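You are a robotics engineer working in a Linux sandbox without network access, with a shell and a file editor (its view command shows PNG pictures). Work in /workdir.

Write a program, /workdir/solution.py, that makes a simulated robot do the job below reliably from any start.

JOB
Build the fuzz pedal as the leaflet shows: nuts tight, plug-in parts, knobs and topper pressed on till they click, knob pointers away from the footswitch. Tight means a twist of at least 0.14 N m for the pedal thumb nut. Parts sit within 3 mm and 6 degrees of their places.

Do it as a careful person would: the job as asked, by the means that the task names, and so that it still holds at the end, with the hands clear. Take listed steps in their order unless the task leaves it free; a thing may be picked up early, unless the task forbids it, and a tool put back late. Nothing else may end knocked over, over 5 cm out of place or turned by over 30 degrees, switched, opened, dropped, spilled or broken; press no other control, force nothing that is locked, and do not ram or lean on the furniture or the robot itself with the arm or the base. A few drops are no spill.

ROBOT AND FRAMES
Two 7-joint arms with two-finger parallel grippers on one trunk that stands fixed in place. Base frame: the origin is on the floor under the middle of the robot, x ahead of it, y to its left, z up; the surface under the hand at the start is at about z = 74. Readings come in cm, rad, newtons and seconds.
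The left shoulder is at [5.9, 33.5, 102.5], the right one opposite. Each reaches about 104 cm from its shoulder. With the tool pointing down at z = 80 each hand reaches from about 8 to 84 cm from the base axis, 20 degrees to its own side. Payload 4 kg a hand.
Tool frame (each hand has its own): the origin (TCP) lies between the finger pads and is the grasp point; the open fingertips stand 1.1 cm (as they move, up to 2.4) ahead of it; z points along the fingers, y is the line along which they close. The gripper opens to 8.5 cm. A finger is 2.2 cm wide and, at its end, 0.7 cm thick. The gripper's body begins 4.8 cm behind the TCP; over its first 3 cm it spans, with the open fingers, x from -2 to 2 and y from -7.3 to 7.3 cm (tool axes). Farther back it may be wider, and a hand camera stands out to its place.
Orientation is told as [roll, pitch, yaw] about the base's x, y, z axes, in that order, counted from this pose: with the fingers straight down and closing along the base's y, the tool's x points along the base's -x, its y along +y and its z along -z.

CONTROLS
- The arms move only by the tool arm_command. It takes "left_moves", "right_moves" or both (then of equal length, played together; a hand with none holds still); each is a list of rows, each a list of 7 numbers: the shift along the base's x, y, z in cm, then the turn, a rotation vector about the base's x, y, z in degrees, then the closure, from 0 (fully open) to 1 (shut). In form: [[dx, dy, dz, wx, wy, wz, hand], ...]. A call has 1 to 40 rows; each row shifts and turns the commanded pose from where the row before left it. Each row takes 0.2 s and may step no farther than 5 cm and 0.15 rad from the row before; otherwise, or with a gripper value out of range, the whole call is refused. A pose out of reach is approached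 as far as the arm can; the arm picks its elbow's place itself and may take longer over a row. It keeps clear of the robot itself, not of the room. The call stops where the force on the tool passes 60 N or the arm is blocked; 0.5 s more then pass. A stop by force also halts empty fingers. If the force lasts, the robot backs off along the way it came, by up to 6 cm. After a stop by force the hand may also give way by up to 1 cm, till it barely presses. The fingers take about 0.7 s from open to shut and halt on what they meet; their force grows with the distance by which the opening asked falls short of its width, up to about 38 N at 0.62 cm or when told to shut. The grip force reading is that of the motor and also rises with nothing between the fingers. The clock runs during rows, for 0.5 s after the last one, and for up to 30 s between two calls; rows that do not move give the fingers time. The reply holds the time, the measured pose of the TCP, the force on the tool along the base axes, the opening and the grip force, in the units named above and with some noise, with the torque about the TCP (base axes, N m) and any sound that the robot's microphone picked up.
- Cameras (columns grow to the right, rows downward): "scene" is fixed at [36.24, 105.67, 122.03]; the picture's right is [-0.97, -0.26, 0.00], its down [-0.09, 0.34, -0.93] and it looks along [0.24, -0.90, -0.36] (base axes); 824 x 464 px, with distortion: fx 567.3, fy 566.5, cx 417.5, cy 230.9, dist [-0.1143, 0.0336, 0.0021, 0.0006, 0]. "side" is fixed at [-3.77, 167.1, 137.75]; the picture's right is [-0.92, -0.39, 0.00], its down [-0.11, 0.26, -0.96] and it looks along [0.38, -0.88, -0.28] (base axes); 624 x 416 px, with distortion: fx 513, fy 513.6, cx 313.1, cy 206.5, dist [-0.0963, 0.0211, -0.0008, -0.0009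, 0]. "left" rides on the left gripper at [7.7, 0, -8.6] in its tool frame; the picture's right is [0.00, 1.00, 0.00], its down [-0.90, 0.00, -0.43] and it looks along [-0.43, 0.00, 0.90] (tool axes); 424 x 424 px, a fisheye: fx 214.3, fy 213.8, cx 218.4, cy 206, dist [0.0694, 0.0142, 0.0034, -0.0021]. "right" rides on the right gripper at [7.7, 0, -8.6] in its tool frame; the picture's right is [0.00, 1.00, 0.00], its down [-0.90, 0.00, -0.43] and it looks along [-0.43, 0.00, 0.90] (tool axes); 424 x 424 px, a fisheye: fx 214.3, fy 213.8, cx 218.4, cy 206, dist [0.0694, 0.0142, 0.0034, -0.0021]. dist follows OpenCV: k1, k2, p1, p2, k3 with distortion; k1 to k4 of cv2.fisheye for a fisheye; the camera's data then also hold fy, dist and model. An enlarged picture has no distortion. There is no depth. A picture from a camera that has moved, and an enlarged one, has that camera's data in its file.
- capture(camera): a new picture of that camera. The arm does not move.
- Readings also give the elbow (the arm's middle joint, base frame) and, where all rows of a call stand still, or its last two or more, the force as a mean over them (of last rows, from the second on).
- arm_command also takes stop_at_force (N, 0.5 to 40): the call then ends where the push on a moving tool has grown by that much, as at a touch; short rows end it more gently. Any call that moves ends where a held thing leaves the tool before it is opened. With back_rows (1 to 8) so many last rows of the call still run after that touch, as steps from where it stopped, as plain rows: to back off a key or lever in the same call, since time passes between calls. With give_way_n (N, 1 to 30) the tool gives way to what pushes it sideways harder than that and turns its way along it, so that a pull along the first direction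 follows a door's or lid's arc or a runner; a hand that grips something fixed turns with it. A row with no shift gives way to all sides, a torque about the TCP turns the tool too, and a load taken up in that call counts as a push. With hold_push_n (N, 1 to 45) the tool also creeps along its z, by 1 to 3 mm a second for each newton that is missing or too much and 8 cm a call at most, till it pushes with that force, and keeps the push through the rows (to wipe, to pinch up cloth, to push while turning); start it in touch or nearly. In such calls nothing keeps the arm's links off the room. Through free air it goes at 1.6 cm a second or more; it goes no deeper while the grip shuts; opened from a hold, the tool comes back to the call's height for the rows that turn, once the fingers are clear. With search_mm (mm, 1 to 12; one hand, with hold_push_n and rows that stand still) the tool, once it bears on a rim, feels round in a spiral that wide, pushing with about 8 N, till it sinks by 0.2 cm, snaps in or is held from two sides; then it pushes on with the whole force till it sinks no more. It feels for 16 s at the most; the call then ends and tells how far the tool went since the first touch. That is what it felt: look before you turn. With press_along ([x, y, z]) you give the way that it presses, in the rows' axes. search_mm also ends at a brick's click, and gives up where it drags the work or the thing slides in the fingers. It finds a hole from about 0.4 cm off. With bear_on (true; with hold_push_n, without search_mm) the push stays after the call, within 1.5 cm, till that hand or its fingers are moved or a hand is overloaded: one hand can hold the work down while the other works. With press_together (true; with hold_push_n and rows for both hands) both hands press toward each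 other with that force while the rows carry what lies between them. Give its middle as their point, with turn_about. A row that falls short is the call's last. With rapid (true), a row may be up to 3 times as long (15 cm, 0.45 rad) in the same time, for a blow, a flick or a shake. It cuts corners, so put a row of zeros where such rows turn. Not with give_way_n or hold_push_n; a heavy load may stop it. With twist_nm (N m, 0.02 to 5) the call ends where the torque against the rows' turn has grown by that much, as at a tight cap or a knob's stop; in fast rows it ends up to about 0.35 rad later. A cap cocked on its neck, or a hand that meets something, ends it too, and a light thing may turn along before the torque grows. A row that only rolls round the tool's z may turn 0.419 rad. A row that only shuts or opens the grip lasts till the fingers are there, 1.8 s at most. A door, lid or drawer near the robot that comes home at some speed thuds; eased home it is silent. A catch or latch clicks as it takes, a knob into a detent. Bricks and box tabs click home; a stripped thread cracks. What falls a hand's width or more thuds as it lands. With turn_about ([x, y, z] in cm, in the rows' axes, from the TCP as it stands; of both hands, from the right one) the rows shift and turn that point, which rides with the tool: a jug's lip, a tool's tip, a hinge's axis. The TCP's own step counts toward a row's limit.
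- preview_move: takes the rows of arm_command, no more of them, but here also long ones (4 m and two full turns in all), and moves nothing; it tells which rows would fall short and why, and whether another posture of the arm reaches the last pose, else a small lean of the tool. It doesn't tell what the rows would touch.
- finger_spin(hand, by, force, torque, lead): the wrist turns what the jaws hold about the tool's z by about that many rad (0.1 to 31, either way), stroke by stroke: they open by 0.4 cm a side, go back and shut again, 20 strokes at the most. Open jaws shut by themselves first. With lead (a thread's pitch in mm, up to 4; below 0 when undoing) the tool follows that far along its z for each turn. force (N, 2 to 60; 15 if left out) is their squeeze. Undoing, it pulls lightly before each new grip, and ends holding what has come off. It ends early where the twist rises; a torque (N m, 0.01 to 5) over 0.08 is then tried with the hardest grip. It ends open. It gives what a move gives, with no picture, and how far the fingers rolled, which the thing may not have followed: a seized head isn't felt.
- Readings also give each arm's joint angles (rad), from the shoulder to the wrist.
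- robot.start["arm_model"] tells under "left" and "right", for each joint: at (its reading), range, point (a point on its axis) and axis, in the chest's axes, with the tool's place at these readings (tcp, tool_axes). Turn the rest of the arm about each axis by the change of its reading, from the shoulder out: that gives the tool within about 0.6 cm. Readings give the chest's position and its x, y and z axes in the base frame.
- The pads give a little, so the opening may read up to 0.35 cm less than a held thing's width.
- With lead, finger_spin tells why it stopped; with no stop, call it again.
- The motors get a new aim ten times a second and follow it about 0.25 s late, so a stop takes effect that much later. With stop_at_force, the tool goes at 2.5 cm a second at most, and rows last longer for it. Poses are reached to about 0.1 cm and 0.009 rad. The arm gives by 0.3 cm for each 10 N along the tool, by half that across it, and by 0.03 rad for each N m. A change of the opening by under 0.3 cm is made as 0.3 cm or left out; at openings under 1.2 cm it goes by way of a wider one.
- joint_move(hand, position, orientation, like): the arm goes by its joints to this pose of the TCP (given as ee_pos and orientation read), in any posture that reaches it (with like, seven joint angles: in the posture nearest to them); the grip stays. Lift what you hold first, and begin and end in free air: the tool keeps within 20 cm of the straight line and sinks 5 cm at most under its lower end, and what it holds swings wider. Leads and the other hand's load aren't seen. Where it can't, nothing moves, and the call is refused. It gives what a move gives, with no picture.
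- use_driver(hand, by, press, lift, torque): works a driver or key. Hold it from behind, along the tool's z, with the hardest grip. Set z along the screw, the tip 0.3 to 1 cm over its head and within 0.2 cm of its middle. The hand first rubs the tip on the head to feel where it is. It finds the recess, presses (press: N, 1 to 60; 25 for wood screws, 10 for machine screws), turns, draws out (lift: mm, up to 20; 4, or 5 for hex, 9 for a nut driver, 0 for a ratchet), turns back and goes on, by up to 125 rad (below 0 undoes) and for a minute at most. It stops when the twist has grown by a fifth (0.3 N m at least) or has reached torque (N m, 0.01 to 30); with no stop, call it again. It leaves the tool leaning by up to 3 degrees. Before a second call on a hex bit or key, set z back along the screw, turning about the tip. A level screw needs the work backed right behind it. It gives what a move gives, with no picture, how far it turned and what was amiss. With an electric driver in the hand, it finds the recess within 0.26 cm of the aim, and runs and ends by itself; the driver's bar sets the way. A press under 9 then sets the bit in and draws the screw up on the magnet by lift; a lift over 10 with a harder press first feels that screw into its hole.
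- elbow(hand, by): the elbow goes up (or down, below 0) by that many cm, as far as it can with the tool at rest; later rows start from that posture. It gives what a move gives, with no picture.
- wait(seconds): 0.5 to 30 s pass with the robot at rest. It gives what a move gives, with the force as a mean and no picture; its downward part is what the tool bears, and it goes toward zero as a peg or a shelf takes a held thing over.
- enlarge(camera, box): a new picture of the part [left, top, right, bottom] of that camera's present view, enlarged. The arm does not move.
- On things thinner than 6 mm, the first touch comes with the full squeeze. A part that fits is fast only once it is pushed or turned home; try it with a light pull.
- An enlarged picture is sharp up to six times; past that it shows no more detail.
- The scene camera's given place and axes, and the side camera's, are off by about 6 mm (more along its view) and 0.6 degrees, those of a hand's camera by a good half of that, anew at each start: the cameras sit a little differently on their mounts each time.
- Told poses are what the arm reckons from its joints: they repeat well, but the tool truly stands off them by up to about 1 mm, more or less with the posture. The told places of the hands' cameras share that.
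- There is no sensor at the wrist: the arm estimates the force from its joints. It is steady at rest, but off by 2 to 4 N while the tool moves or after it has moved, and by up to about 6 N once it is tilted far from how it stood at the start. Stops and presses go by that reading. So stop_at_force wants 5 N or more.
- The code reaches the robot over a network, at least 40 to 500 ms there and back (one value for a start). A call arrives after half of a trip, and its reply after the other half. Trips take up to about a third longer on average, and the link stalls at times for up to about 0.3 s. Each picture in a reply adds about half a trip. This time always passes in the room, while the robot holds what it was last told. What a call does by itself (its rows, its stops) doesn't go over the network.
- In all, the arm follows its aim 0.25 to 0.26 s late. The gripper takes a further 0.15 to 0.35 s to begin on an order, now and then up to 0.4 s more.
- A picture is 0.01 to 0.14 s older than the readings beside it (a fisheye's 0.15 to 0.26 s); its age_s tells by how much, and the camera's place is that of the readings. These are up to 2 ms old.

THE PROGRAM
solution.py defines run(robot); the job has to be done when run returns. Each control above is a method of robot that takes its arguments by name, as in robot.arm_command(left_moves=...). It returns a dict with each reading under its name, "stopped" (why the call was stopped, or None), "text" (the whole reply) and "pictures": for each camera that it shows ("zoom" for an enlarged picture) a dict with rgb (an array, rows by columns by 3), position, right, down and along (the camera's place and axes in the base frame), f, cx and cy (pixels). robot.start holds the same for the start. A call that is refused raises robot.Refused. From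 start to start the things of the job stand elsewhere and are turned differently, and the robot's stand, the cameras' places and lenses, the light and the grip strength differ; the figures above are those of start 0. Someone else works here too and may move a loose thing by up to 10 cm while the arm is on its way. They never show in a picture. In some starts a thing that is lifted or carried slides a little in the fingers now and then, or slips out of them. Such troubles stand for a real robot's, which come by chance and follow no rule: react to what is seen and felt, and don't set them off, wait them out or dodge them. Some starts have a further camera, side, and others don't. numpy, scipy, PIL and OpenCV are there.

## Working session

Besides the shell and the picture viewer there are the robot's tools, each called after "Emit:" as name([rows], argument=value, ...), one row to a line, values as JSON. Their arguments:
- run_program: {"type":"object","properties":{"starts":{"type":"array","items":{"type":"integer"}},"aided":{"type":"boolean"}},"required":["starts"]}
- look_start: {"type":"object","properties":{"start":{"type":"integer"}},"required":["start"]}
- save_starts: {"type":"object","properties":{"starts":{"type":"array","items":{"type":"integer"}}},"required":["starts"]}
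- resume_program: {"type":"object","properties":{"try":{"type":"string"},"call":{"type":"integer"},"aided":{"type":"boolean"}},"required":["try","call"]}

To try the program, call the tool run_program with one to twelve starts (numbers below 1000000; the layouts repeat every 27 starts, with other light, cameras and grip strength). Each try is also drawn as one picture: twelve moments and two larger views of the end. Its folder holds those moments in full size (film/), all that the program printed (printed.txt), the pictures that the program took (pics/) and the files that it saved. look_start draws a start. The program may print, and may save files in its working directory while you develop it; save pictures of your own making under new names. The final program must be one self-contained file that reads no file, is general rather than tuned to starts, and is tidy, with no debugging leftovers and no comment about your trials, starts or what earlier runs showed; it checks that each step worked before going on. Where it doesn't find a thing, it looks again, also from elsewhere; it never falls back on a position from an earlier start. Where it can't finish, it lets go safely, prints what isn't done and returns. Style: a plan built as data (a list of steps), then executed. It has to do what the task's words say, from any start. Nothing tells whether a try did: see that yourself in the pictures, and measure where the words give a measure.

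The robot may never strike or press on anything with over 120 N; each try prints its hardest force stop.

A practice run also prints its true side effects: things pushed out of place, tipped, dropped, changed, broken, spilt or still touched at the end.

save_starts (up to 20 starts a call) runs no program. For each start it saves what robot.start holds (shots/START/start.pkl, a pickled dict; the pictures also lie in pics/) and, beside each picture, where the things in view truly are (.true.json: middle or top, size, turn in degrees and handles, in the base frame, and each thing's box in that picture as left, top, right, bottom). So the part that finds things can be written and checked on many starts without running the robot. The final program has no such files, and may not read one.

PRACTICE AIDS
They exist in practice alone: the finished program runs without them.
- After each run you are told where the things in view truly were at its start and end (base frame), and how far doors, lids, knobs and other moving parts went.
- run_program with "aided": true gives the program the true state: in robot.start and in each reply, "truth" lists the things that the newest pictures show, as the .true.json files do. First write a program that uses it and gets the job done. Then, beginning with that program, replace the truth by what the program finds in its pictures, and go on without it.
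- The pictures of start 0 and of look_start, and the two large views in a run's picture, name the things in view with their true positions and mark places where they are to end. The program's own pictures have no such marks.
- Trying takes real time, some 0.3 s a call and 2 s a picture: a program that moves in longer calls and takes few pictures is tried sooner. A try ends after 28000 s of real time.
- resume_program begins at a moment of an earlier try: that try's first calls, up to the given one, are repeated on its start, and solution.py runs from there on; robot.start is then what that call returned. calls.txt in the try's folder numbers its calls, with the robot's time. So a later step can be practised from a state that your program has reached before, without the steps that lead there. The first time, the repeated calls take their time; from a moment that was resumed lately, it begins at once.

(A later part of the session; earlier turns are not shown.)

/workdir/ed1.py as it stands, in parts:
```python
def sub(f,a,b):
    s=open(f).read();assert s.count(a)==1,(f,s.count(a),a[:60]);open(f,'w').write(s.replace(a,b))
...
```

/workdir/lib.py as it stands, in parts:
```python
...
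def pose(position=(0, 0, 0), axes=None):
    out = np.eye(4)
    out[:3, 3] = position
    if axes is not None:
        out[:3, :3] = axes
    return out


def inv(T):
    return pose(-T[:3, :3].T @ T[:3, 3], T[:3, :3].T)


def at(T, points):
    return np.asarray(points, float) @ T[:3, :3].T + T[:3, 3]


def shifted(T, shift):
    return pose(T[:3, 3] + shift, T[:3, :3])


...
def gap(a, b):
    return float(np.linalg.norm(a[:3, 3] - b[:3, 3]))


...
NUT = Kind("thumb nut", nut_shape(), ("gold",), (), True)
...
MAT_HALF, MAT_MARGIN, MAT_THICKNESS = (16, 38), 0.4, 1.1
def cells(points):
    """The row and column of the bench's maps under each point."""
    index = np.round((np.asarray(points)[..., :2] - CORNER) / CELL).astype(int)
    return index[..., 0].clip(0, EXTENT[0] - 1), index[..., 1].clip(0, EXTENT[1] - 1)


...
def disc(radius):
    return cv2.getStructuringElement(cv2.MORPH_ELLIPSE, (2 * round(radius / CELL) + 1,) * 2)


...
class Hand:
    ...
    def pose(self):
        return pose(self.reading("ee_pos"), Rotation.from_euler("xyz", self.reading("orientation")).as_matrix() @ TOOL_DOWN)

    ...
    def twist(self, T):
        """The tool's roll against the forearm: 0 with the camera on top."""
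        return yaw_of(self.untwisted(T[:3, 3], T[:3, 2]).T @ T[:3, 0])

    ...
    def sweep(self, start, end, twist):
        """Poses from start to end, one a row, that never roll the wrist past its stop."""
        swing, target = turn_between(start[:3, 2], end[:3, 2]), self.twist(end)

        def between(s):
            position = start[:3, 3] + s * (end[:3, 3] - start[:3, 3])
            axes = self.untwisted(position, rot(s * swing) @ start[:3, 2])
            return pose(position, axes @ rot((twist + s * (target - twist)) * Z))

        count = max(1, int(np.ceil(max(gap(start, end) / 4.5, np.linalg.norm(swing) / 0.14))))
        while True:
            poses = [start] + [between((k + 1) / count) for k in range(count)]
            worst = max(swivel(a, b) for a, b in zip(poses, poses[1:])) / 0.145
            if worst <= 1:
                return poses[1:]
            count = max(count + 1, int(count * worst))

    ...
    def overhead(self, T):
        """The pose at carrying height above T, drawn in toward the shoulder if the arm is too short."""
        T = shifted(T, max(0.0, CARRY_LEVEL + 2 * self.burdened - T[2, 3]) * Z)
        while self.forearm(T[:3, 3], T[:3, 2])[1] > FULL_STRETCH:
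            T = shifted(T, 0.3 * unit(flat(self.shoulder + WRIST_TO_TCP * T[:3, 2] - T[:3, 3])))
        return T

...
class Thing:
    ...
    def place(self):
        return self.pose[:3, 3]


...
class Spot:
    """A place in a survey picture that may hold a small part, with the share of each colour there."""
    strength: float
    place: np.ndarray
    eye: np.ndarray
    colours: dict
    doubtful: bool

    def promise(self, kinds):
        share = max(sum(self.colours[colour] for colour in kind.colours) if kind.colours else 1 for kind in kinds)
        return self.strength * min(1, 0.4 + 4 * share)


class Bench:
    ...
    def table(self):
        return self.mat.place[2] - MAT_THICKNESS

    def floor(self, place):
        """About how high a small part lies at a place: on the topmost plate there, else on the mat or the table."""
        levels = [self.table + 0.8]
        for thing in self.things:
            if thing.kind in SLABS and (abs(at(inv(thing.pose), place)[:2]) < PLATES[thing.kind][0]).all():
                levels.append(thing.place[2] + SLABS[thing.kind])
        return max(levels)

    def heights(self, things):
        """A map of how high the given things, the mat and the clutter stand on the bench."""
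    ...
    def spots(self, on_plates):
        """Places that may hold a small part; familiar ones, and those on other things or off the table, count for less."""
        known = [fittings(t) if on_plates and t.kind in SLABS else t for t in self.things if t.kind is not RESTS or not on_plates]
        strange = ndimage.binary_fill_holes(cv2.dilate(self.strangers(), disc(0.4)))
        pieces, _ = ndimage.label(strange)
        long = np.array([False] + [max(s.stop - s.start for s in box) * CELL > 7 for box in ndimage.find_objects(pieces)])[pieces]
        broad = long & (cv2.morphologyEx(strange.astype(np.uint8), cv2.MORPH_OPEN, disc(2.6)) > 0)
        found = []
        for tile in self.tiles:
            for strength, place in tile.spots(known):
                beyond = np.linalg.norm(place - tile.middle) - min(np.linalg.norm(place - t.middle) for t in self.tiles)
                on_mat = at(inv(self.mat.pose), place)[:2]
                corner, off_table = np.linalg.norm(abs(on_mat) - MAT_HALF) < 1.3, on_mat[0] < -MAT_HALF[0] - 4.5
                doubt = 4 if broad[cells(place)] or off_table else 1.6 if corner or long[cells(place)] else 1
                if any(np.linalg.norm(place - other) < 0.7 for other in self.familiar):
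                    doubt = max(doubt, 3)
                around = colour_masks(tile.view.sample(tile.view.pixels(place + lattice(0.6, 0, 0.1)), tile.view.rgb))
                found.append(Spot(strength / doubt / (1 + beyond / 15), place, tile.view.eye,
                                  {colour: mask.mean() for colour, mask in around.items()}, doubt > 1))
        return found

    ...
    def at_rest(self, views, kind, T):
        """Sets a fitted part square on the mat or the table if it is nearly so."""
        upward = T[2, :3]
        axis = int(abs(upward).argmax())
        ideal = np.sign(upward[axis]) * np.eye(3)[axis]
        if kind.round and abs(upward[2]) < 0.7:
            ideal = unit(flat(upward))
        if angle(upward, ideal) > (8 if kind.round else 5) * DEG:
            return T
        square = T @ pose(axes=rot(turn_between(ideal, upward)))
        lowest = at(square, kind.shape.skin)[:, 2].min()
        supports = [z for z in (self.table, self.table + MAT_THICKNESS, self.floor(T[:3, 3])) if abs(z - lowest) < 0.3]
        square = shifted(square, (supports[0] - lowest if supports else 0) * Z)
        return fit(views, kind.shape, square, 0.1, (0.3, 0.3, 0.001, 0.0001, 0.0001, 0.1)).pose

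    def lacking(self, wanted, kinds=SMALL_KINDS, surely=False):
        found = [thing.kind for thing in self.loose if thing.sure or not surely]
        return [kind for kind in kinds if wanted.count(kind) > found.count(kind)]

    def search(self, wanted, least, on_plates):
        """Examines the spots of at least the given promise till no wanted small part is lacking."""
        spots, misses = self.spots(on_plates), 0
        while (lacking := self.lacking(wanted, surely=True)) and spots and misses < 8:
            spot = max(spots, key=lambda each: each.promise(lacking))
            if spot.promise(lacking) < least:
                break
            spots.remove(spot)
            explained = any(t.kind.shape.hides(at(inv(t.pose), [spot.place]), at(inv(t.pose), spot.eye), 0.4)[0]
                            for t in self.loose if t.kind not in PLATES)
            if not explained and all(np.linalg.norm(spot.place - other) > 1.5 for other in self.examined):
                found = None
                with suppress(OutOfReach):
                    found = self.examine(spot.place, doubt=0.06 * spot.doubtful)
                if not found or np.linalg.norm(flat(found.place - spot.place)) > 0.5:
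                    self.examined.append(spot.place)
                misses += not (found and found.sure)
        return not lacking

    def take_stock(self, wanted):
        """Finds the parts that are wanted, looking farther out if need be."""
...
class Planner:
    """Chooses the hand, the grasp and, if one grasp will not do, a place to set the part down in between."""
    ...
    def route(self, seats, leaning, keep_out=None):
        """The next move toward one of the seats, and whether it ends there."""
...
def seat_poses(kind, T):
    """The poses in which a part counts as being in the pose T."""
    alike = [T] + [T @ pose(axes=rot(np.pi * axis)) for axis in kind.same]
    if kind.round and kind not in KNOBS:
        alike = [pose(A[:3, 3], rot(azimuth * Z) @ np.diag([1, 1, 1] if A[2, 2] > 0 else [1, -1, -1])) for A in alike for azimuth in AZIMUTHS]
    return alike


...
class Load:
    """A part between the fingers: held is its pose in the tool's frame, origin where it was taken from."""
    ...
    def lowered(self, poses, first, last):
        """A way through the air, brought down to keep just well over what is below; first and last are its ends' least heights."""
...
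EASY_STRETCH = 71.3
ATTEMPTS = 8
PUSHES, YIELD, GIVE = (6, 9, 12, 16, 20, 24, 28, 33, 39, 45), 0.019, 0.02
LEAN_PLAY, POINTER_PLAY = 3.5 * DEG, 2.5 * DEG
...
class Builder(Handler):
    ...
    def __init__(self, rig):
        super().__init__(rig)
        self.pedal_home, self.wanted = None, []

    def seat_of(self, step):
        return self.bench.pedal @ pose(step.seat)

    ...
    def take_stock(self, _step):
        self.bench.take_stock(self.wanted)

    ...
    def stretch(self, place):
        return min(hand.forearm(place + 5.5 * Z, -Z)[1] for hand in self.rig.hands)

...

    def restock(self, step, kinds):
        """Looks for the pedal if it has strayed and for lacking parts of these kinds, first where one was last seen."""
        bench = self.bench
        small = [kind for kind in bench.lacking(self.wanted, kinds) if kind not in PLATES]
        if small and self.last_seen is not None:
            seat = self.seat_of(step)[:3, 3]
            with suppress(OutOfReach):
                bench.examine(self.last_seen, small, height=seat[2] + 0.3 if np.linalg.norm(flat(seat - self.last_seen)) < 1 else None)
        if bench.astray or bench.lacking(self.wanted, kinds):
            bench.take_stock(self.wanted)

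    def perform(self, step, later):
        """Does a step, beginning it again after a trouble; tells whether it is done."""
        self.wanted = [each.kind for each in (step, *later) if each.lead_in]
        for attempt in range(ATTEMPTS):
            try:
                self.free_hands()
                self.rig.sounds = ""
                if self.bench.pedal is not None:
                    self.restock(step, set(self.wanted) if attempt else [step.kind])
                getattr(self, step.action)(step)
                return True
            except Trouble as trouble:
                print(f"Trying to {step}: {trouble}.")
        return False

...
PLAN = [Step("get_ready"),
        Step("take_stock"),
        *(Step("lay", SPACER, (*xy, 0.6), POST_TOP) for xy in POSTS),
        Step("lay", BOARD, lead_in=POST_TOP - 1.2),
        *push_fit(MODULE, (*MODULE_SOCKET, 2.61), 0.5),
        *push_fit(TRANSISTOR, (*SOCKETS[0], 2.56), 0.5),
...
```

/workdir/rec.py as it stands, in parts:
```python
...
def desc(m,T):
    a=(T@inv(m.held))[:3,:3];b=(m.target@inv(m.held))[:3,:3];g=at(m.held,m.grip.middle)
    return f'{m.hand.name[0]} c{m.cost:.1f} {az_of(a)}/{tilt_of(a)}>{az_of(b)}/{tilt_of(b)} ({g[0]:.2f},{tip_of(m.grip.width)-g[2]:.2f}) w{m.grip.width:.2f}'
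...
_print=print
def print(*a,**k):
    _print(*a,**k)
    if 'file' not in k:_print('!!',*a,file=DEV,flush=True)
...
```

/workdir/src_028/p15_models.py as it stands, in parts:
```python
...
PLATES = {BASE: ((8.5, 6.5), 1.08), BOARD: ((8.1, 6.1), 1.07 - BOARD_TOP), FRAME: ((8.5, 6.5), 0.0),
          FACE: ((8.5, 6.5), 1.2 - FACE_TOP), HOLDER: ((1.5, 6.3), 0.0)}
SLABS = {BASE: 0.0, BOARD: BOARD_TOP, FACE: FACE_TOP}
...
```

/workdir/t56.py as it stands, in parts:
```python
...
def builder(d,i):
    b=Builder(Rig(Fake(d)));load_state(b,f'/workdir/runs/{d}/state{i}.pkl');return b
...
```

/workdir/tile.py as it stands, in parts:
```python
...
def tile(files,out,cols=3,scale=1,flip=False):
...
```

```bash
cd /workdir; cat src/p60_handler.py; cat ed1.py t56.py build.py
```

```text
# ---------------------------------------------------------------------------- handling parts

TOUCH = 6.0
HEADROOM = 2.2
DOWNWARD = [0, 0, -1]

# How a part may sit otherwise than it was taken: nearly as it was, shifted, or turned about the jaws' line too.
AS_TAKEN, SHIFTED, TURNED = (0.05, 0.02, 0.05, 0.002, 0.002, 0.002), (0.2, 0.05, 0.2, 0.002, 0.002, 0.002), (0.2, 0.05, 0.2, 0.02, 0.1, 0.02)
SAGGED = (1, 1, 1, 0.1, 0.1, 0.1)


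@dataclass
class Load:
    """A part between the fingers: held is its pose in the tool's frame, origin where it was taken from."""
    kind: Kind
    grip: Grip
    held: np.ndarray
    origin: np.ndarray
    skyline: np.ndarray

    def lowered(self, poses, first, last):
        """A way through the air, brought down to keep just well over what is below; first and last are its ends' least heights."""
        points = np.concatenate([*gripper_points(self.grip.width, self.grip.width, False), at(self.held, self.kind.hull)])
        spare = np.array([(p[:, 2] - self.skyline[cells(p)]).min() - HEADROOM for p in (at(T, points) for T in poses)])
        spare = ndimage.minimum_filter1d(spare, 3, mode="nearest")
        spare[[0, -1]] = np.minimum(spare[[0, -1]], [poses[0][2, 3] - first, poses[-1][2, 3] - last])
        rows = np.arange(len(poses))
        drops = (np.maximum(spare, 0) + 0.8 * abs(rows[:, None] - rows)).min(1)
        return [shifted(T, -drop * Z) for T, drop in zip(poses, drops)]


def way_in(tool):
    """The direction from which the fingers come to a pose: upward, but square to the jaws."""
    jaw = tool[:3, 1]
    return unit(Z - jaw[2] * jaw)


def centred(held, grip):
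    """A part's pose in the tool once the pads have squared it up between them."""
    jaw = held[:3, :3] @ grip.jaw
    held = turned(held, turn_between(jaw, np.sign(jaw[1]) * Y), at(held, grip.middle))
    return shifted(held, -at(held, grip.middle)[1] * Y)


def better(usual, other, margin):
    """The other fit if it beats the usual one by the margin."""
    return other if other.score > usual.score + margin else usual


def pinches(hand, grip):
    return (0.5 if grip.rough else grip.width - min(0.45, 0.6 * grip.width)) < hand.opening < grip.width + 0.25


def holds(hand):
    return hand.load is not None and pinches(hand, hand.load.grip)


class Handler:
    """Picks parts up and sets them down."""

    def __init__(self, rig):
        self.rig, self.bench = rig, Bench(rig)
        self.last_seen = None

    def descend(self, hand, T, force=TOUCH):
        """Goes gently to a pose below and tells how far short of it the tool ends."""
        hand.slide(T, 0.5, stop_at_force=force)
        return float(hand.pose[2, 3] - T[2, 3])

    def sink(self, hand, T):
        """Goes gently straight down to the height of a pose."""
        return self.descend(hand, shifted(hand.aim, (T[2, 3] - hand.aim[2, 3]) * Z))

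    def steady(self, hand, T, within=0.05, tries=3):
        """Comes down to a pose nearby, and does so again, allowing for the miss, till it is met well."""
        aim = T
        for _ in range(tries):
            hand.follow(straight(hand.aim, shifted(aim, 0.8 * Z), 1.5) + [shifted(aim, z * Z) for z in (0.8, 0.4, 0)], rest=2)
            miss = T[:3, 3] - hand.pose[:3, 3]
            if np.linalg.norm(flat(miss)) < within and abs(miss[2]) < 0.2:
                break
            aim = shifted(pose(hand.aim[:3, 3], T[:3, :3]), 0.8 * miss)

    def confirm(self, hand, thing):
        """Checks that a part still lies where it was, and touches up its pose.

        Seen at a flat angle, it takes a second picture from higher up to tell how far off it is.
        """
        shape, big = thing.kind.shape, thing.kind in PLATES
        views = [self.bench.picture(hand, at(thing.pose, shape.skin) if big else thing.place, 1.0 + shape.radius * (not big), [thing])]
        if not big and unit(views[0].eye - thing.place)[2] < 0.72:
            hand.slide(shifted(hand.aim, 6 * Z), rest=3)
            views.append(self.bench.picture(hand, thing.place, 1.0 + shape.radius, [thing]))
        slack = (1, 1, 0.5, 0.05, 0.05, 0.1) if big else (0.3, 0.3, 0.3 if views[1:] else 0.01, 0.005, 0.005, 0.1)
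        result = refit(views, shape, thing.pose, (0.25, 0.5, 0.8) if big else (0.15, 0.3, 0.5), slack)
        if result.points > 15:
            if result.score < (0.38 if big else 0.25) or colour_share(views, thing.kind, result.pose) < 0.15 * (not big):
                raise Trouble(f"the {thing.kind.name} is no longer where it was")
            thing.pose = nearest_alike(thing.kind, result.pose, thing.pose)

    def hover(self, T, move):
        """Brings the opened hand over a part in the pose T."""
        tool = T @ inv(move.held)
        move.hand.set_opening(move.opening, now=False)
        move.hand.travel(shifted(tool, HOVER * way_in(tool)))

    def take_hold(self, thing, move):
        hand, tool = move.hand, thing.pose @ inv(move.held)
        self.steady(hand, shifted(tool, 2.2 * way_in(tool)), 0.09, 2)
        if self.descend(hand, shifted(hand.aim, -2.2 * way_in(tool))) > 0.3:
            raise Trouble(f"the fingers met something on their way to the {thing.kind.name}")
        hand.set_opening(0)
        if not pinches(hand, move.grip):
            raise Trouble(f"the fingers did not get the {thing.kind.name}")

    def pick_up(self, thing, move):
        hand = move.hand
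        self.hover(thing.pose, move)
        self.bench.loose.remove(thing)
        self.last_seen = thing.place
        skyline = cv2.dilate(np.maximum(self.bench.heights(self.bench.things), np.float32(self.bench.mat.place[2] + 0.8)), disc(2.0))
        self.confirm(hand, thing)
        self.take_hold(thing, move)
        hand.load = Load(thing.kind, move.grip, centred(inv(hand.pose) @ thing.pose, move.grip), thing.pose, skyline)
        stopped = hand.slide(shifted(hand.aim, 2.5 * Z), 0.9)
        if stopped or not holds(hand):
            raise Trouble(f"the {thing.kind.name} did not come up: {stopped}")

    def look_at_load(self, hand):
        """Finds out from a picture, which it gives, how the part really sits between the fingers."""
        load = hand.load
        shape = load.kind.shape
        view = hand.look(at(hand.pose @ load.held, shape.skin), 0.7)
        view.camera, view.screens = hand.mount, [(gripper_shape(hand.opening), np.eye(4))]
        if hand.burdened:
            slack, margin = SAGGED, 0.0
            result = refit([view], shape, load.held, (0.25, 0.5, 0.8), slack)
        else:
            slack, margin = TURNED, 0.07 if load.kind is NUT else 0.17
            fits = [refit([view], shape, load.held, (0.12, 0.25), each) for each in (AS_TAKEN, SHIFTED, TURNED)]
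            result = better(better(fits[0], fits[1], 0.08), fits[2], margin)
        if result.score < 0.55:
            turns = np.arange(-30, 31, 3) * DEG / (3 if hand.burdened else 1)
            poses = [turned(load.held, a * Y, at(load.held, load.grip.middle)) for a in turns]
            start = scan([view], shape, poses, lattice(0.8, 0, 0.06)[:, [0, 2, 1]], 0.08)[0][1]
            result = better(result, refit([view], shape, start, (0.1, 0.3), slack), margin * (result.score > 0.35))
        if result.score < 0.35:
            raise Trouble(f"the {load.kind.name} is not to be seen between the fingers")
        load.held = nearest_alike(load.kind, result.pose, load.held)
        return view

    def let_go(self, hand):
        """Opens the fingers a little and lifts them clear."""
        hand.set_opening(min(max(hand.opening + 0.75, 1.25), FULL_OPENING))
        hand.load = None
        hand.slide(shifted(hand.aim, 2.5 * way_in(hand.aim)), 0.9)

    def set_down(self, hand, T):
        """Lays the held part down in the pose T and looks how it has come to rest."""
        kind = hand.load.kind
        hand.travel(shifted(T @ inv(hand.load.held), HOVER * Z))
        with suppress(Trouble):
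            self.look_at_load(hand)
        tool = nearest_alike(kind, T, hand.pose @ hand.load.held) @ inv(hand.load.held)
        if not hand.within_easy_turn(tool):
            part = hand.aim @ hand.load.held
            tool = shifted(hand.aim, (at(T, kind.hull)[:, 2].min() - at(part, kind.hull)[:, 2].min()) * Z)
        hand.slide(shifted(tool, 1.5 * Z))
        self.descend(hand, shifted(tool, -0.2 * Z))
        self.let_go(hand)
        self.last_seen = T[:3, 3]
        thing = Thing(kind, T) if kind in PLATES else self.bench.examine(T[:3, 3], [kind], hand)
        if thing is None:
            raise Trouble(f"the {kind.name} did not stay where it was set down")
        if kind in PLATES:
            self.bench.loose.append(thing)
        thing.score = 1.0
        return thing

    def free_hands(self):
        """After a trouble: puts back what is still held, and lifts the hands."""
        for hand in self.rig.hands:
            with suppress(Trouble):
                if holds(hand):
                    self.set_down(hand, shifted(hand.load.origin, 0.15 * Z))
            if holds(hand):
                raise Trouble(f"the {hand.load.kind.name} could not be put back")
            if hand.load:
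                self.last_seen = (hand.pose @ hand.load.held)[:3, 3]
            if hand.load or hand.closure > 0.9:
                self.let_go(hand)
def sub(f,a,b):
    s=open(f).read();assert s.count(a)==1,(f,s.count(a),a[:60]);open(f,'w').write(s.replace(a,b))
H,B,R,G,D,U='src/p30_hands.py','src/p40_bench.py','src/p22_recognise.py','src/p50_grasps.py','src/p60_handler.py','src/p70_builder.py'
import sys,pickle,os
os.chdir('/tmp');sys.path.insert(0,'/workdir')
exec(open('/workdir/lib.py').read()+open('/workdir/rec.py').read())
class Fake:
    Refused=Exception
    def __init__(s,d):s.start=pickle.load(open(f'/workdir/runs/{d}/start.pkl','rb'))
def builder(d,i):
    b=Builder(Rig(Fake(d)));load_state(b,f'/workdir/runs/{d}/state{i}.pkl');return b
if __name__=='__main__':
  for d in('028_start15','028_start3'):
    b=builder(d,21);step=PLAN[20];seat=b.seat_of(step)
    _print(d,seat[:3,3],b.stretch(seat[:3,3]),[(t.kind.name,t.place) for t in b.bench.loose])
    th=[t for t in b.bench.loose if t.kind is NUT][0]
    P=Planner(b.bench,th);picks=P.picks(th.pose);seats=seat_poses(NUT,seat)
    m=P.transfer(picks,seats,straight_down);_print(m and m.cost)
    for az in range(0,360,30):
        ax=tool_axes(az*DEG,0);tool=pose(seat[:3,3]+.15*Z-ax@[0,0,tip_of(2.07)],ax)
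        c=P.site(seat[:3,3]+.15*Z,ax,2.07,2.67)
        _print(az,[[round(h.strain(shifted(tool,z*Z)),2) for z in(0,HOVER)] for h in b.rig.hands],[round(h.forearm(shifted(tool,HOVER*Z)[:3,3],-Z)[1],2) for h in b.rig.hands],None if c is None else c.min(1))
import glob,sys,os
def text(extra=None):
    t=''.join(open(f).read() for f in sorted(glob.glob('/workdir/src/p*.py')))
    return t
if __name__=='__main__':
    t=text()
    open('/workdir/lib.py','w').write(t)
    if len(sys.argv)>1:
        for a in sys.argv[1:]:
            if a!='final': t+='\n\n'+open(a).read()
        open('/workdir/solution.py','w').write(t.rstrip()+'\n')
```

```bash
cd /workdir; cat > /tmp/e.py <<'EOF'
import sys;sys.path.insert(0,'/workdir')
from ed1 import *
sub(B,'''    def floor(self, place):
        """About how high a small part lies at a place: on the topmost plate there, else on the mat or the table."""
        levels = [self.table + 0.8]
        for thing in self.things:
            if thing.kind in SLABS and (abs(at(inv(thing.pose), place)[:2]) < PLATES[thing.kind][0]).all():
                levels.append(thing.place[2] + SLABS[thing.kind])
        return max(levels)
''','''    def support(self, place):
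        """The height of what a small part lies on at a place: the topmost plate there, else the mat or the table."""
        levels = [self.table + MAT_THICKNESS * (abs(at(inv(self.mat.pose), place)[:2]) < MAT_HALF).all()]
        for thing in self.things:
            if thing.kind in SLABS and (abs(at(inv(thing.pose), place)[:2]) < PLATES[thing.kind][0]).all():
                levels.append(thing.place[2] + SLABS[thing.kind])
        return max(levels)

    def floor(self, place):
        """About the same, for a place that is only roughly known."""
        support = self.support(place)
        return support if support > self.mat.place[2] + 0.1 else self.table + 0.8
''')
sub(B,'''        lowest = at(square, kind.shape.skin)[:, 2].min()
        supports = [z for z in (self.table, self.table + MAT_THICKNESS, self.floor(T[:3, 3])) if abs(z - lowest) < 0.3]
        square = shifted(square, (supports[0] - lowest if supports else 0) * Z)
''','''        sunk = self.support(T[:3, 3]) - at(square, kind.shape.skin)[:, 2].min()
        square = shifted(square, sunk * (abs(sunk) < 0.45) * Z)
''')
sub(B,'''    """A place in a survey picture that may hold a small part, with the share of each colour there."""''',
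'''    """A place in a survey picture that may hold a small part, with the share of each colour there.

    doubt is how much better than usual a part has to fit there to be believed.
    """''')
sub(B,"    doubtful: bool\n","    doubt: float\n")
sub(B,'''                doubt = 4 if broad[cells(place)] or off_table else 1.6 if corner or long[cells(place)] else 1
                if any(np.linalg.norm(place - other) < 0.7 for other in self.familiar):
                    doubt = max(doubt, 3)
''','''                familiar = any(np.linalg.norm(place - other) < 0.7 for other in self.familiar)
                odds = 4 if broad[cells(place)] or off_table else 3 if familiar else 1.6 if corner or long[cells(place)] else 1
''')
sub(B,'''                found.append(Spot(strength / doubt / (1 + beyond / 15), place, tile.view.eye,
                                  {colour: mask.mean() for colour, mask in around.items()}, doubt > 1))''',
'''                found.append(Spot(strength / odds / (1 + beyond / 15), place, tile.view.eye,
                                  {colour: mask.mean() for colour, mask in around.items()}, 0.06 * (odds > 1) + 0.06 * familiar))''')
sub(B,"doubt=0.06 * spot.doubtful","doubt=spot.doubt")
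sub(U,"ATTEMPTS = 8\n","ATTEMPTS, SEARCHES = 8, 2\n")
sub(U,"self.pedal_home, self.wanted = None, []","self.pedal_home, self.wanted, self.vain_searches = None, [], 0")
sub(U,'''    def restock(self, step, kinds):
        """Looks for the pedal if it has strayed and for lacking parts of these kinds, first where one was last seen."""
        bench = self.bench
        small = [kind for kind in bench.lacking(self.wanted, kinds) if kind not in PLATES]
''','''    def restock(self, step, needed):
        """Looks for the pedal if it has strayed and for needed parts that are lacking, first where one was last seen."""
        bench = self.bench
        small = bench.lacking(needed)
''')
sub(U,'''        if bench.astray or bench.lacking(self.wanted, kinds):
            bench.take_stock(self.wanted)
''','''        if bench.astray or bench.lacking(needed, needed) and self.vain_searches < SEARCHES:
            bench.take_stock(self.wanted)
            self.vain_searches += bool(bench.lacking(needed, needed))
''')
sub(U,'''        self.wanted = [each.kind for each in (step, *later) if each.lead_in]
''','''        self.wanted, self.vain_searches = [each.kind for each in (step, *later) if each.lead_in], 0
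''')
sub(U,"self.restock(step, set(self.wanted) if attempt else [step.kind])","self.restock(step, self.wanted if attempt else [step.kind] * bool(step.lead_in))")
EOF
python3 /tmp/e.py && python3 build.py && cat rec.py full.py && grep -n "SMALL_KINDS\|^PLATES\|^SLABS\|MAT_HALF" src/p15_models.py
```

```text
import pickle as _pickle, time as _time, sys as _s
np.set_printoptions(precision=3,suppress=True,linewidth=200)
class Enough(BaseException):pass
DEV=open('dev.txt','w')
def dbg(*a):
    print(*a,file=DEV);DEV.flush()
def near(r,h):
    p=np.array(r[h+'_ee_pos']);T=[t for t in r.get('truth') or [] if max(t['size'])<6 and np.linalg.norm(t['centre']-p)<3.6]
    if not T or r[h+'_gripper_force']<5:return ''
    t=min(T,key=lambda t:np.linalg.norm(t['centre']-p));return f"T{t['centre']}^{t['tilt']}".replace(' ','')
class Rec:
    """dev only: logs every call, and every view"""
    def __init__(s,robot,n0=0,cap=3000):
        s._r=robot;s.start=robot.start;s.cap=cap
        if 'arm_model' not in s.start or 'left' not in s.start.get('pictures',{}):
            base=_pickle.load(open(globals().get('BASE_PKL','/workdir/shots/0/start.pkl'),'rb'));s.start={**base,**robot.start,'pictures':base['pictures']}
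        s.Refused=robot.Refused;s.n=n0;s.f=open('log.pkl','wb');s.last=robot.start;s.truth={};s.t0=_time.time()
        s._put('start',{},robot.start)
    def _put(s,name,k,r):
        q={a:b for a,b in r.items() if a!='pictures'}
        _pickle.dump((s.n,name,k,q),s.f);s.f.flush()
        s.last=r
    def __getattr__(s,name):
        def f(**k):
            if _time.time()-s.t0>s.cap:raise Enough()
            r=getattr(s._r,name)(**k);s.n+=1;s._put(name,k,r)
            if name!='enlarge':
                h=k.get('hand') or ('left' if 'left_moves' in k else 'right')
                fr=_s._getframe(1);names=[]
                while fr and len(names)<3:
                    if fr.f_code.co_name not in('call','follow','slide','go_over','wrapped'):names.append(fr.f_code.co_name)
                    fr=fr.f_back
                snd=' '.join(l for l in r['text'].split('\n') if not l.startswith(('t:','left_','right_','chest','left joints','right joints','head pan','stops so far')))
                dbg(f"  {s.n} t{r['t']:.0f} {'<'.join(names[:2])} {h[0]}",np.array(r[h+'_ee_pos']),'F',np.array(r[h+'_force']),'w',r[h+'_opening'],near(r,h),snd.replace("the force on the tool changed by as much as was asked; the commanded pose now lies on the row's line, as far along as the tool got",'FORCE')[:300])
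            return r
        return f
_views=open('views.pkl','wb')
_look=Hand.look
def _rlook(self,*a,**k):
    v=_look(self,*a,**k);r=self.rig.robot
    v.n=r.n;fr=_s._getframe(1)
    while fr.f_code.co_name in('picture','pictures'):fr=fr.f_back
    _pickle.dump(dict(n=r.n,hand=self.name,tag=globals().get('TAG') or fr.f_code.co_name,camera=v.camera,tool=v.tool,opening=v.opening,f=v.f,cx=v.centre[0],cy=v.centre[1],truth=r.last.get('truth'),jpg=cv2.imencode('.png',v.rgb)[1]),_views);_views.flush()
    return v
Hand.look=_rlook
KIND={k.name:k for k in SMALL_KINDS+list(PLATES)+[RESTS]}
_fits=open('fits.pkl','wb');_fit=refit
def refit(views,shape,T,*a,**k):
    r=_fit(views,shape,T,*a,**k);who=_s._getframe(1).f_code.co_name
    if who in WATCH:
        name=[n for n,kk in KIND.items() if kk.shape is shape]+['S:'+kk.name for kk,sh in SIGHTS.items() if sh is shape]+['T:'+kk.name for kk,sh in TIPS.items() if sh is shape]+['?']
        _pickle.dump(dict(n=[v.n for v in views],who=who,shape=name[0],T0=T,T=r.pose,score=r.score,tool=who=='look_at_load'),_fits);_fits.flush()
        dbg(f'  {views[-1].n} fit {who} {name[0]} {r.score:.2f} n{r.points} d',r.pose[:3,3]-T[:3,3],'r',(rotvec(r.pose[:3,:3]@T[:3,:3].T)/DEG).round(1),'at',r.pose[:3,3])
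    return r
WATCH={'confirm','look_at_load','sight_pedal','look_at_seat','sight_seat'}
_rec=recognise
def recognise(views,place,kinds):
    t=_time.process_time();f=_rec(views,place,kinds)
    dbg(f'  {views[0].n} rec {place[:2].round(1)} '+' '.join('%s %.2f t%d;'%(k.name,r.score,angle(r.pose[:3,2],Z)/DEG) for k,r in f[:2])+' %.1fs'%(_time.process_time()-t))
    return f
def tilt_of(R):return round(np.arcsin(R[2,0])/DEG)
def az_of(R):return round(yaw_of(np.cross(R[:,1],Z)*-1)/DEG)
def desc(m,T):
    a=(T@inv(m.held))[:3,:3];b=(m.target@inv(m.held))[:3,:3];g=at(m.held,m.grip.middle)
    return f'{m.hand.name[0]} c{m.cost:.1f} {az_of(a)}/{tilt_of(a)}>{az_of(b)}/{tilt_of(b)} ({g[0]:.2f},{tip_of(m.grip.width)-g[2]:.2f}) w{m.grip.width:.2f}'
_pick=Handler.pick_up
def _rpick(self,thing,move):
    dbg('PICK',thing.kind.name,thing.place,'t%.0f'%(angle(thing.pose[:3,2],Z)/DEG),desc(move,thing.pose),'->',move.target[:3,3],'t%.0f'%(angle(move.target[:3,2],Z)/DEG))
    return _pick(self,thing,move)
Handler.pick_up=_rpick
def save_state(b,i):
    B=b.bench
    _pickle.dump(dict(n=b.rig.robot.n,i=i,mounts=[h.mount for h in b.rig.hands],aims=[h.aim for h in b.rig.hands],closures=[h.closure for h in b.rig.hands],mat=B.mat.pose,pedal=B.pedal,built=[(k.name,T) for k,T in B.built],
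        loose=[(t.kind.name,t.pose,t.aligned) for t in B.loose],fixtures=[(t.kind.name,t.pose) for t in B.fixtures],clutter=B.clutter.astype(np.float16),
        extra={k:v for k,v in vars(b).items() if k in('pedal_home','last_seen')}),open(f'state{i}.pkl','wb'))
    dbg(f'STATE {i} call {b.rig.robot.n} real {_time.time()-b.rig.robot.t0:.0f} cpu {_time.process_time():.0f}')
def load_state(b,f):
    S=_pickle.load(open(f,'rb'));B=b.bench
    for k,h in enumerate(b.rig.hands):
        h.mount=S['mounts'][k]
        if 'aims' in S:h.aim=S['aims'][k];h.closure=S['closures'][k]
    B.mat.pose=S['mat'];B.pedal=S['pedal'];B.clutter=S['clutter'].astype(np.float32)
    B.loose=[Thing(KIND[n],T,a) for n,T,a in S['loose']];B.fixtures=[Thing(KIND[n],T) for n,T in S['fixtures']]
    if 'built' in S:B.built=[(KIND[n],T) for n,T in S['built']]
    vars(b).update(S.get('extra',{}));B.ready={t.kind:shifted(t.pose,.15*Z) for t in B.loose if t.kind in PLATES}
    return S
def tru(rig,*names):
    for t in rig.readings.get('truth') or []:
        if any(n in t['name'] for n in names) and t['centre'][2]>76.3:dbg('   T',t['name'],t['centre'],t['yaw'],t['tilt'])

_print=print
def print(*a,**k):
    _print(*a,**k)
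    if 'file' not in k:_print('!!',*a,file=DEV,flush=True)
def dev_run(robot,first=0,last=99,state=None,n0=0,cap=5000):
    _pickle.dump(robot.start,open('start.pkl','wb'))
    b=Builder(Rig(Rec(robot,n0,cap)))
    if state:load_state(b,state);b.bench.astray=False
    try:
        for i,step in list(enumerate(PLAN))[first:last]:
            if i in globals().get('SKIP',()):continue
            dbg('== step',i,step)
            ok=b.perform(step,PLAN[i+1:])
            if step.kind:tru(b.rig,'base',step.kind.name.split()[-1])
            save_state(b,i+1)
            if not ok:
                print('FAILED',i,step)
                if step.kind in PLATES or step.kind is SPACER or step.kind is None:break
            if globals().get('AFTER'):AFTER(b,i,step)
        else:print('built')
        b.withdraw()
    except Enough:print('TIME CAP')
    return b
_tk=Bench.take_stock
def _rtk(self,w):
    _tk(self,w);dbg('STOCK call',self.rig.robot.n,'lacking',[k.name for k in self.lacking(w,[*SMALL_KINDS,*PLATES])])
    save_state(type('B',(),dict(bench=self,rig=self.rig))(),'S%d'%self.rig.robot.n)
Bench.take_stock=_rtk

_pointer=pointer_of
def pointer_of(views,T):
    r=_pointer(views,T);who=_s._getframe(1).f_code.co_name
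    if who in('look_at_seat','look_at_load','AFTER','inspect'):dbg(f'  {views[-1].n} pointer {who}',None if r is None else round(r/DEG,1))
    return r
_inspect=Builder.inspect
def inspect(self,step):
    off=_inspect(self,step);seat=self.seat_of(step)
    T=[t for t in self.rig.readings.get('truth') or [] if np.linalg.norm(np.array(t['centre'])-seat[:3,3])<1.0 and max(t['size'])<6]
    dbg('INSPECT',step.kind.name,'d',off[:3,3].round(2),'r',(rotvec(off)/DEG).round(1),'lean %.1f'%(angle(off[:3,2],Z)/DEG),'truth',[(t['name'],t['tilt'],t['yaw']) for t in T],'pedal yaw %.1f'%(yaw_of(self.bench.pedal[:3,0])/DEG))
    return off
Builder.inspect=inspect
WATCH|={'inspect'}
def run(robot):dev_run(robot,cap=9000)
157:SMALL_KINDS = [SPACER, NUT, *KNOBS, TOPPER, TRANSISTOR, MODULE, BATTERY]
160:PLATES = {BASE: ((8.5, 6.5), 1.08), BOARD: ((8.1, 6.1), 1.07 - BOARD_TOP), FRAME: ((8.5, 6.5), 0.0),
162:SLABS = {BASE: 0.0, BOARD: BOARD_TOP, FACE: FACE_TOP}
```

```bash
cd /workdir; cat > t57.py <<'EOF'
from t56 import *
from t56 import _print,_time
import time
for d in('028_start15','028_start3'):
    b=builder(d,21);step=PLAN[20];seat=b.seat_of(step)
    _print(d,seat[:3,3],b.stretch(seat[:3,3]),[(t.kind.name,t.place) for t in b.bench.loose])
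    th=[t for t in b.bench.loose if t.kind is NUT][0]
    for it in range(3):
        t=time.time()
        m,final=Planner(b.bench,th).route(seat_poses(NUT,seat),straight_down)
        _print('  ',m and desc(m,th.pose),m and m.target[:3,3],final,'%.1fs'%(time.time()-t))
        if final or not m:break
        th.pose=shifted(m.target,-.15*Z)
    # lowered carry
    hand=m.hand;bench=b.bench;bench.loose.remove(th)
    sky=cv2.dilate(np.maximum(bench.heights(bench.things), np.float32(bench.mat.place[2] + 0.8)), disc(2.0))
    load=Load(th.kind,m.grip,m.held,th.pose,sky)
    a=shifted(th.pose@inv(m.held),2.5*Z);T=shifted(m.target@inv(m.held),4*Z)
    start,end=hand.overhead(a),hand.overhead(T)
    poses=hand.sweep(start,end,hand.twist(start))
    t=time.time();low=load.lowered([start]+poses,a[2,3],T[2,3]);_print('lowered %.2fs'%(time.time()-t),a[:3,3],T[:3,3])
    for P,Q in zip([low[0]]+low,low):_print('    ',Q[:3,3],'step %.1f'%gap(P,Q))
EOF
python3 t57.py
```

```text
028_start15 [69.074  4.251 81.049] 71.20864849167218 [('black knob', array([ 75.5  , -32.992,  75.991])), ('topper', array([ 88.571, -32.672,  74.591])), ('red knob', array([ 51.611, -33.194,  74.891])), ('teal knob', array([ 62.102, -36.076,  75.991])), ('thumb nut', array([ 59.575, -27.962,  75.691]))]
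   r c0.7 -45/15>47/15 (-0.60,0.45) w2.07 [59.    23.5   75.841] False 17.8s
   l c1.0 90/0>-105/0 (0.00,0.45) w2.07 [69.074  4.251 81.049] True 3.2s
lowered 0.01s [59.    23.5   80.322] [69.074  4.251 87.18 ]
     [59.    23.5   80.822] step 0.0
     [59.42  22.698 80.822] step 0.9
     [59.84  21.896 80.822] step 0.9
     [60.259 21.094 80.822] step 0.9
     [60.679 20.292 80.822] step 0.9
     [61.099 19.49  80.822] step 0.9
     [61.519 18.688 80.822] step 0.9
     [61.938 17.886 80.822] step 0.9
     [62.358 17.084 80.972] step 0.9
     [62.778 16.282 80.972] step 0.9
     [63.198 15.479 80.972] step 0.9
     [63.617 14.677 80.972] step 0.9
     [64.037 13.875 81.23 ] step 0.9
     [64.457 13.073 82.03 ] step 1.2
     [64.877 12.271 82.83 ] step 1.2
     [65.296 11.469 83.63 ] step 1.2
     [65.716 10.667 84.43 ] step 1.2
     [66.136  9.865 85.08 ] step 1.1
     [66.556  9.063 85.38 ] step 1.0
     [66.975  8.261 85.68 ] step 1.0
     [67.395  7.459 86.48 ] step 1.2
     [67.815  6.657 86.48 ] step 0.9
     [68.235  5.855 86.48 ] step 0.9
     [68.655  5.053 86.48 ] step 0.9
     [69.074  4.251 87.18 ] step 1.1
028_start3 [68.785 -2.617 81.054] 71.7854924545397 [('red knob', array([ 63.89 , -42.002,  75.991])), ('black knob', array([ 75.507, -37.961,  75.991])), ('topper', array([ 84.704, -36.685,  75.691])), ('teal knob', array([ 74.396, -42.784,  75.991])), ('thumb nut', array([59.139, 23.438, 75.691]))]
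   r c0.7 45/15>45/15 (-0.60,0.45) w2.07 [ 59.5   -33.5    75.841] False 23.2s
   r c1.3 90/0>90/0 (0.00,0.45) w2.07 [68.785 -2.617 81.054] True 3.2s
lowered 0.00s [ 59.5   -33.5    80.322] [68.785 -2.617 87.185]
     [ 59.5   -33.5    84.285] step 0.0
     [ 60.661 -29.64   85.085] step 4.1
     [ 61.821 -25.779  85.885] step 4.1
     [ 62.982 -21.919  86.685] step 4.1
     [ 64.142 -18.059  87.485] step 4.1
     [ 65.303 -14.198  87.485] step 4.0
     [ 66.464 -10.338  87.485] step 4.0
     [67.624 -6.478 86.835] step 4.1
     [68.785 -2.617 87.185] step 4.0
```

```bash
cd /workdir; sed -i 's|max(gap(start, end) / 4.5, np|max(gap(start, end) / 4.1, np|' src/p30_hands.py; python3 build.py; ls runs/028_start21 | head -60 | tr '\n' ' '; echo; sed -n 400,410p runs/028_start21/calls.txt | cut -c1-300; ls runs/028_start21/pics | wc -l; df -h /workdir | tail -1; du -sh runs; python3 -m pyflakes lib.py 2>&1 | head
```

```text
calls.txt dev.txt film film.png fits.pkl log.pkl pics printed.txt solution.py start.pkl state1.pkl state10.pkl state11.pkl state12.pkl state13.pkl state14.pkl state15.pkl state16.pkl state17.pkl state18.pkl state19.pkl state2.pkl state20.pkl state21.pkl state22.pkl state23.pkl state24.pkl state25.pkl state26.pkl state3.pkl state4.pkl state5.pkl state6.pkl state7.pkl state8.pkl state9.pkl stateS1106.pkl stateS1316.pkl stateS1524.pkl stateS170.pkl stateS897.pkl views.pkl 
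400 855.0 s enlarge
401 856.2 s arm_command
402 858.6 s arm_command
403 860.5 s arm_command
404 861.6 s arm_command
405 863.3 s arm_command
406 865.1 s arm_command
407 866.8 s arm_command
408 868.5 s arm_command
409 870.2 s arm_command
410 872.5 s arm_command
1328
/dev/vda        252G   11G   72G  13% /
8.3G	runs
python3.13: No module named pyflakes
```

```bash
cd /workdir; for s in 26 20 0 1 5; do grep STATE runs/028_start$s/dev.txt | grep -v "STATE S" | awk '{printf "%s:%s/%s/%s ",$2,$4,$6,$8}'; echo; echo; done; cat src/p22_recognise.py
```

```text
1:14/23/1 2:151/550/91 3:172/612/94 4:192/662/96 5:213/728/100 6:236/824/104 7:257/904/106 8:348/1318/171 9:356/1335/173 10:431/1637/208 11:439/1653/210 12:481/1840/225 13:507/1917/231 14:537/2018/235 15:537/2033/245 16:557/2091/247 17:576/2149/250 18:618/3054/260 19:642/3686/264 20:697/4450/287 21:723/5037/292 22:735/5120/294 23:778/5288/308 24:804/5355/314 25:838/5487/318 26:846/5502/319 27:870/5588/324 28:877/5597/325 29:924/5857/330 30:931/5866/331 

1:14/24/1 2:159/629/95 3:178/683/99 4:198/745/104 5:220/803/106 6:278/967/127 7:297/1027/129 8:323/1163/132 9:330/1178/133 10:370/1348/152 11:378/1366/153 12:419/1532/169 13:426/1544/170 14:474/1743/198 15:474/1744/198 16:494/1795/201 17:513/1846/203 18:573/3163/216 19:600/3794/220 20:638/4505/235 21:673/5176/247 22:685/5256/250 23:722/5417/253 24:729/5426/254 25:751/5511/258 26:758/5522/259 27:796/5682/264 28:803/5694/266 29:864/5958/284 30:872/5973/286 

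1:14/23/1 2:142/595/85 3:166/669/88 4:187/744/92 5:208/799/96 6:228/861/100 7:246/913/102 8:272/1046/105 9:279/1060/106 10:331/1347/122 11:338/1360/123 12:380/1554/144 13:388/1571/145 14:455/1786/178 15:455/1798/187 16:475/1863/189 17:497/1922/192 18:526/2723/197 19:552/3396/201 20:609/4193/221 21:635/4802/226 22:648/4875/229 23:669/4948/233 24:676/4956/234 25:713/5101/237 26:721/5114/238 27:797/5400/271 28:805/5414/272 29:844/5563/277 30:851/5574/278 

1:14/24/1 2:147/699/89 3:166/746/93 4:202/840/102 5:226/942/106 6:245/1003/110 7:267/1076/113 8:294/1230/122 9:302/1248/124 10:345/1460/140 11:371/1538/146 12:416/1740/163 13:423/1753/164 14:453/1882/168 15:453/1885/171 16:472/1937/173 17:491/1993/176 18:517/2683/181 19:542/3355/186 20:577/4007/194 21:601/4579/199 22:612/4654/202 23:656/4835/217 24:663/4845/218 25:704/5151/221 26:711/5163/223 27:757/5440/228 28:764/5451/229 29:799/5598/233 30:823/5671/239 

1:14/27/1 2:163/625/103 3:184/699/107 4:203/754/112 5:224/811/114 6:279/969/136 7:300/1045/138 8:345/1298/161 9:353/1316/162 10:409/1568/187 11:416/1582/188 12:439/1723/199 13:447/1741/200 14:477/1859/204 15:477/1859/204 16:499/1923/207 17:520/2019/210 18:545/2786/215 19:572/3451/220 20:609/4170/228 21:636/4764/233 22:648/4852/236 23:669/4938/239 24:676/4949/240 25:766/5474/249 26:774/5487/250 27:836/5760/269 28:844/5776/271 29:881/5933/276 30:888/5945/277 



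# ---------------------------------------------------------------------------- telling what a thing is

def colour_masks(rgb):
    hsv = cv2.cvtColor(np.atleast_3d(rgb).astype(np.float32).reshape(len(rgb), -1, 3) / 255, cv2.COLOR_RGB2HSV)
    hue, rich, bright = np.moveaxis(hsv.reshape(rgb.shape), -1, 0)

    def hues(low, high):
        return (hue - low) % 360 < high - low

    return {"red": hues(-25, 12) & (rich > 0.42), "orange": hues(0, 27) & (rich > 0.48),
            "gold": hues(25, 75) & ((rich > 0.6) | (bright > 0.93) & (hue > 44)),
            "wood": hues(20, 50) & (rich > 0.27) & (rich < 0.68), "green": hues(95, 160) & (rich > 0.25),
            "teal": hues(155, 194) & (rich > 0.3), "blue": hues(194, 230) & (rich > 0.27),
            "pale": (rich < 0.27) & (bright > 0.45), "dark": (bright < 0.2) | (rich < 0.27) & (bright < 0.5)}


def colour_share(views, kind, T):
    """How much of a part's outline is filled with its own colours."""
    if not kind.colours:
        return 1.0
    shares = []
    for view in views:
        points = at(T, 0.8 * kind.shape.skin)
        points = points[view.shows(points)]
        if len(points):
            masks = colour_masks(view.sample(view.pixels(points), view.rgb))
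            shares.append(np.any([masks[c] for c in kind.colours], 0).mean())
    return float(np.mean(shares)) if shares else 0.0


def attitudes(kind):
    """Ways to be turned, some 18 degrees apart, leaving out those that look the same."""
    found = []
    for tilt in np.arange(0, 91 if kind.same and kind.round else 181, 18) * DEG:
        yaws = np.linspace(0, 2 * np.pi, max(1, round(22 * np.sin(tilt))), endpoint=False)
        rolls = [0] if kind.round else np.arange(0, 180, 18) * DEG
        if tilt < 91 * DEG or len(kind.same) < 2:
            found += [rot(yaw * Z) @ rot(tilt * Y) @ rot(roll * Z) for yaw in yaws for roll in rolls]
    return found


def pointer_of(views, T):
    """The turn of a knob's white pointer about the knob's axis, or None if it is not seen."""
    yaws = np.arange(0, 360, 1.5) * DEG
    spokes = at(T, np.linspace(0.3, 0.85, 8)[:, None] * np.array([heading(yaw) for yaw in yaws])[:, None] + 0.9 * Z)
    views = [view for view in views if unit(view.eye - T[:3, 3]) @ T[:3, 2] > 0.2 and view.shows(spokes.reshape(-1, 3)).mean() > 0.8]
    if not views:
        return None
    pale = np.mean([np.quantile(view.sample(view.pixels(spokes)).min(2), 0.3, axis=1) for view in views], 0)
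    ridge = ndimage.gaussian_filter1d(pale - ndimage.median_filter(pale, 41, mode="wrap"), 2.5, mode="wrap")
    if ridge.max() < 12:
        return None
    yaw, along, across = yaws[ridge.argmax()], np.linspace(0.2, 0.84, 17), np.linspace(-0.2, 0.2, 41)
    strip = at(T, along[:, None, None] * heading(yaw) + across[:, None] * heading(yaw + np.pi / 2) + 0.9 * Z)
    slopes = []
    for view in views:
        pale = view.sample(view.pixels(strip)).min(2)
        low, high = np.quantile(pale, [0.25, 0.85], axis=1, keepdims=True)
        white = np.clip(2.5 * (pale - low) / (high - low + 1e-6) - 1, 1e-6, 1)
        middles = white @ across / white.sum(1)
        slopes += list((middles[9:] - middles[:-9]) / (along[9] - along[0]))
    return float(wrap(yaw + np.clip(np.median(slopes), -0.15, 0.15)))


def hint_share(views, kind, T):
    """How well pins, legs, a pointer or a nut's bore show where the pose has them; a half where nothing tells."""
    if kind is NUT:
        share, points = agreement(views, BORE, T)
        return share if points > 40 else 0.5
    if kind in KNOBS:
        return 0.5 if pointer_of(views, T) is None else 1.0
    hints = Shape(bulk=kind.shape.solid, hints=kind.shape.hints, step=0.03)
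    if sum(len(view.outline(hints, T, rough=True)[0]) for view in views) < 20:
        return 0.5
    return scan(views, hints, [T], np.zeros((1, 3)), 0.1)[0][0]


def settle(views, kind, T, reach=0.2):
    """Fits a small part from a rough pose; the score also counts its hints and colours."""
    slack = (1, 1, 1, 0.5, 0.5, 0.5)
    result = fit(views, kind.shape, fit(views, kind.shape, T, reach, slack).pose, 0.08, slack)
    rough = scan(views, kind.shape, [result.pose], np.zeros((1, 3)), 0.07)[0][0]
    result.score = (result.score + rough) / 2 * (0.85 + 0.3 * hint_share(views, kind, result.pose))
    result.score *= min(1, 0.4 + 1.5 * colour_share(views, kind, result.pose))
    return result


def best_fit(views, kind, place):
    """The best fit of one kind of small part near a place, however it is turned."""
    size = kind.shape.radius
    step = max(0.13, 0.085 * size)
    found = scan(views, kind.shape, [pose(place, axes) for axes in attitudes(kind)], lattice(0.6 + 0.5 * size, 1.0, step), 1.25 * step)
    best = max((settle(views, kind, T, 1.5 * step) for _, T in found[:4]), key=lambda result: result.score)
    if best.score > 0.4 and len(kind.same) < 2:
        waist, turns = (np.mean(BARRELS[kind][1:]), [2]) if kind.round else (0, [1, 2, 3])
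        rivals = [best.pose @ turned(np.eye(4), quarters * np.pi / 2 * Y, waist * Z) for quarters in turns]
        best = max([best] + [settle(views, kind, T, 0.15) for T in rivals], key=lambda result: result.score)
    if 0.4 < best.score < 0.72:
        nearby = [best.pose @ pose(axes=rot(turn)) for turn in lattice(11, 0 if kind.round else 11, 5) * DEG]
        found = scan(views, kind.shape, nearby, lattice(0.3, 0.5, 0.06), 0.07)
        best = max([best] + [settle(views, kind, T, 0.08) for _, T in found[:3]], key=lambda result: result.score)
    return best


def recognise(views, place, kinds):
    """The kinds that the small part near a place could be, with their fits, the likeliest first."""
    around = place + lattice(1.2, 0, 0.15)
    seen = colour_masks(np.concatenate([view.sample(view.pixels(around), view.rgb) for view in views]))
    fits = []
    for kind in kinds:
        if not kind.colours or seen[kind.colours[0]].mean() > 0.06:
            fits.append((kind, best_fit(views, kind, place)))
            if fits[-1][1].score > 0.72:
                break
    return sorted(fits, key=lambda entry: -entry[1].score)
```

```bash
cd /workdir; ls runs | awk -F_ '{a[$1]=a[$1]" "substr($2,6)} END{for(k in a)print k,a[k]}' | sort | tail -12; python3 build.py rec.py full.py; python3 -c "
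import ast,sys
src=open('/workdir/lib.py').read();t=ast.parse(src)
import builtins
names={n.id for n in ast.walk(t) if isinstance(n,ast.Name) and isinstance(n.ctx,ast.Load)}
defs={n.id for n in ast.walk(t) if isinstance(n,ast.Name) and not isinstance(n.ctx,ast.Load)}|{n.name for n in ast.walk(t) if isinstance(n,(ast.FunctionDef,ast.ClassDef))}|{a.arg for n in ast.walk(t) if isinstance(n,ast.arguments) for a in n.args+n.kwonlyargs+[x for x in (n.vararg,n.kwarg) if x]}|{(a.asname or a.name) for n in ast.walk(t) if isinstance(n,(ast.Import,ast.ImportFrom)) for a in n.names}|{n.name for n in ast.walk(t) if isinstance(n,ast.ExceptHandler)}
print('undefined',names-defs-set(dir(builtins)))
attrs={n.attr for n in ast.walk(t) if isinstance(n,ast.Attribute)}
print('unused',sorted(d for d in defs if d and d not in names and d not in attrs))
"
```

```text
017  0 1 2 3 4 5 6 7 8
018  1
019  1
020  1
021  1
022  1 2 3 4
023  0 1 3 4 5
024  10 11 12 13 2 4 6 7 8 9
025  14 15 16 17 18 19 20 21 22 23
026  21 24 25 26
027  21 24 25 26
028  0 1 15 20 21 24 25 26 3 5
undefined set()
unused ['_', '__str__', '_step', 'get_ready', 'lay', 'make_room', 'on_level', 'press', 'run', 'screw', 'slide_back', 'straighten', 'tuck_in']
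```

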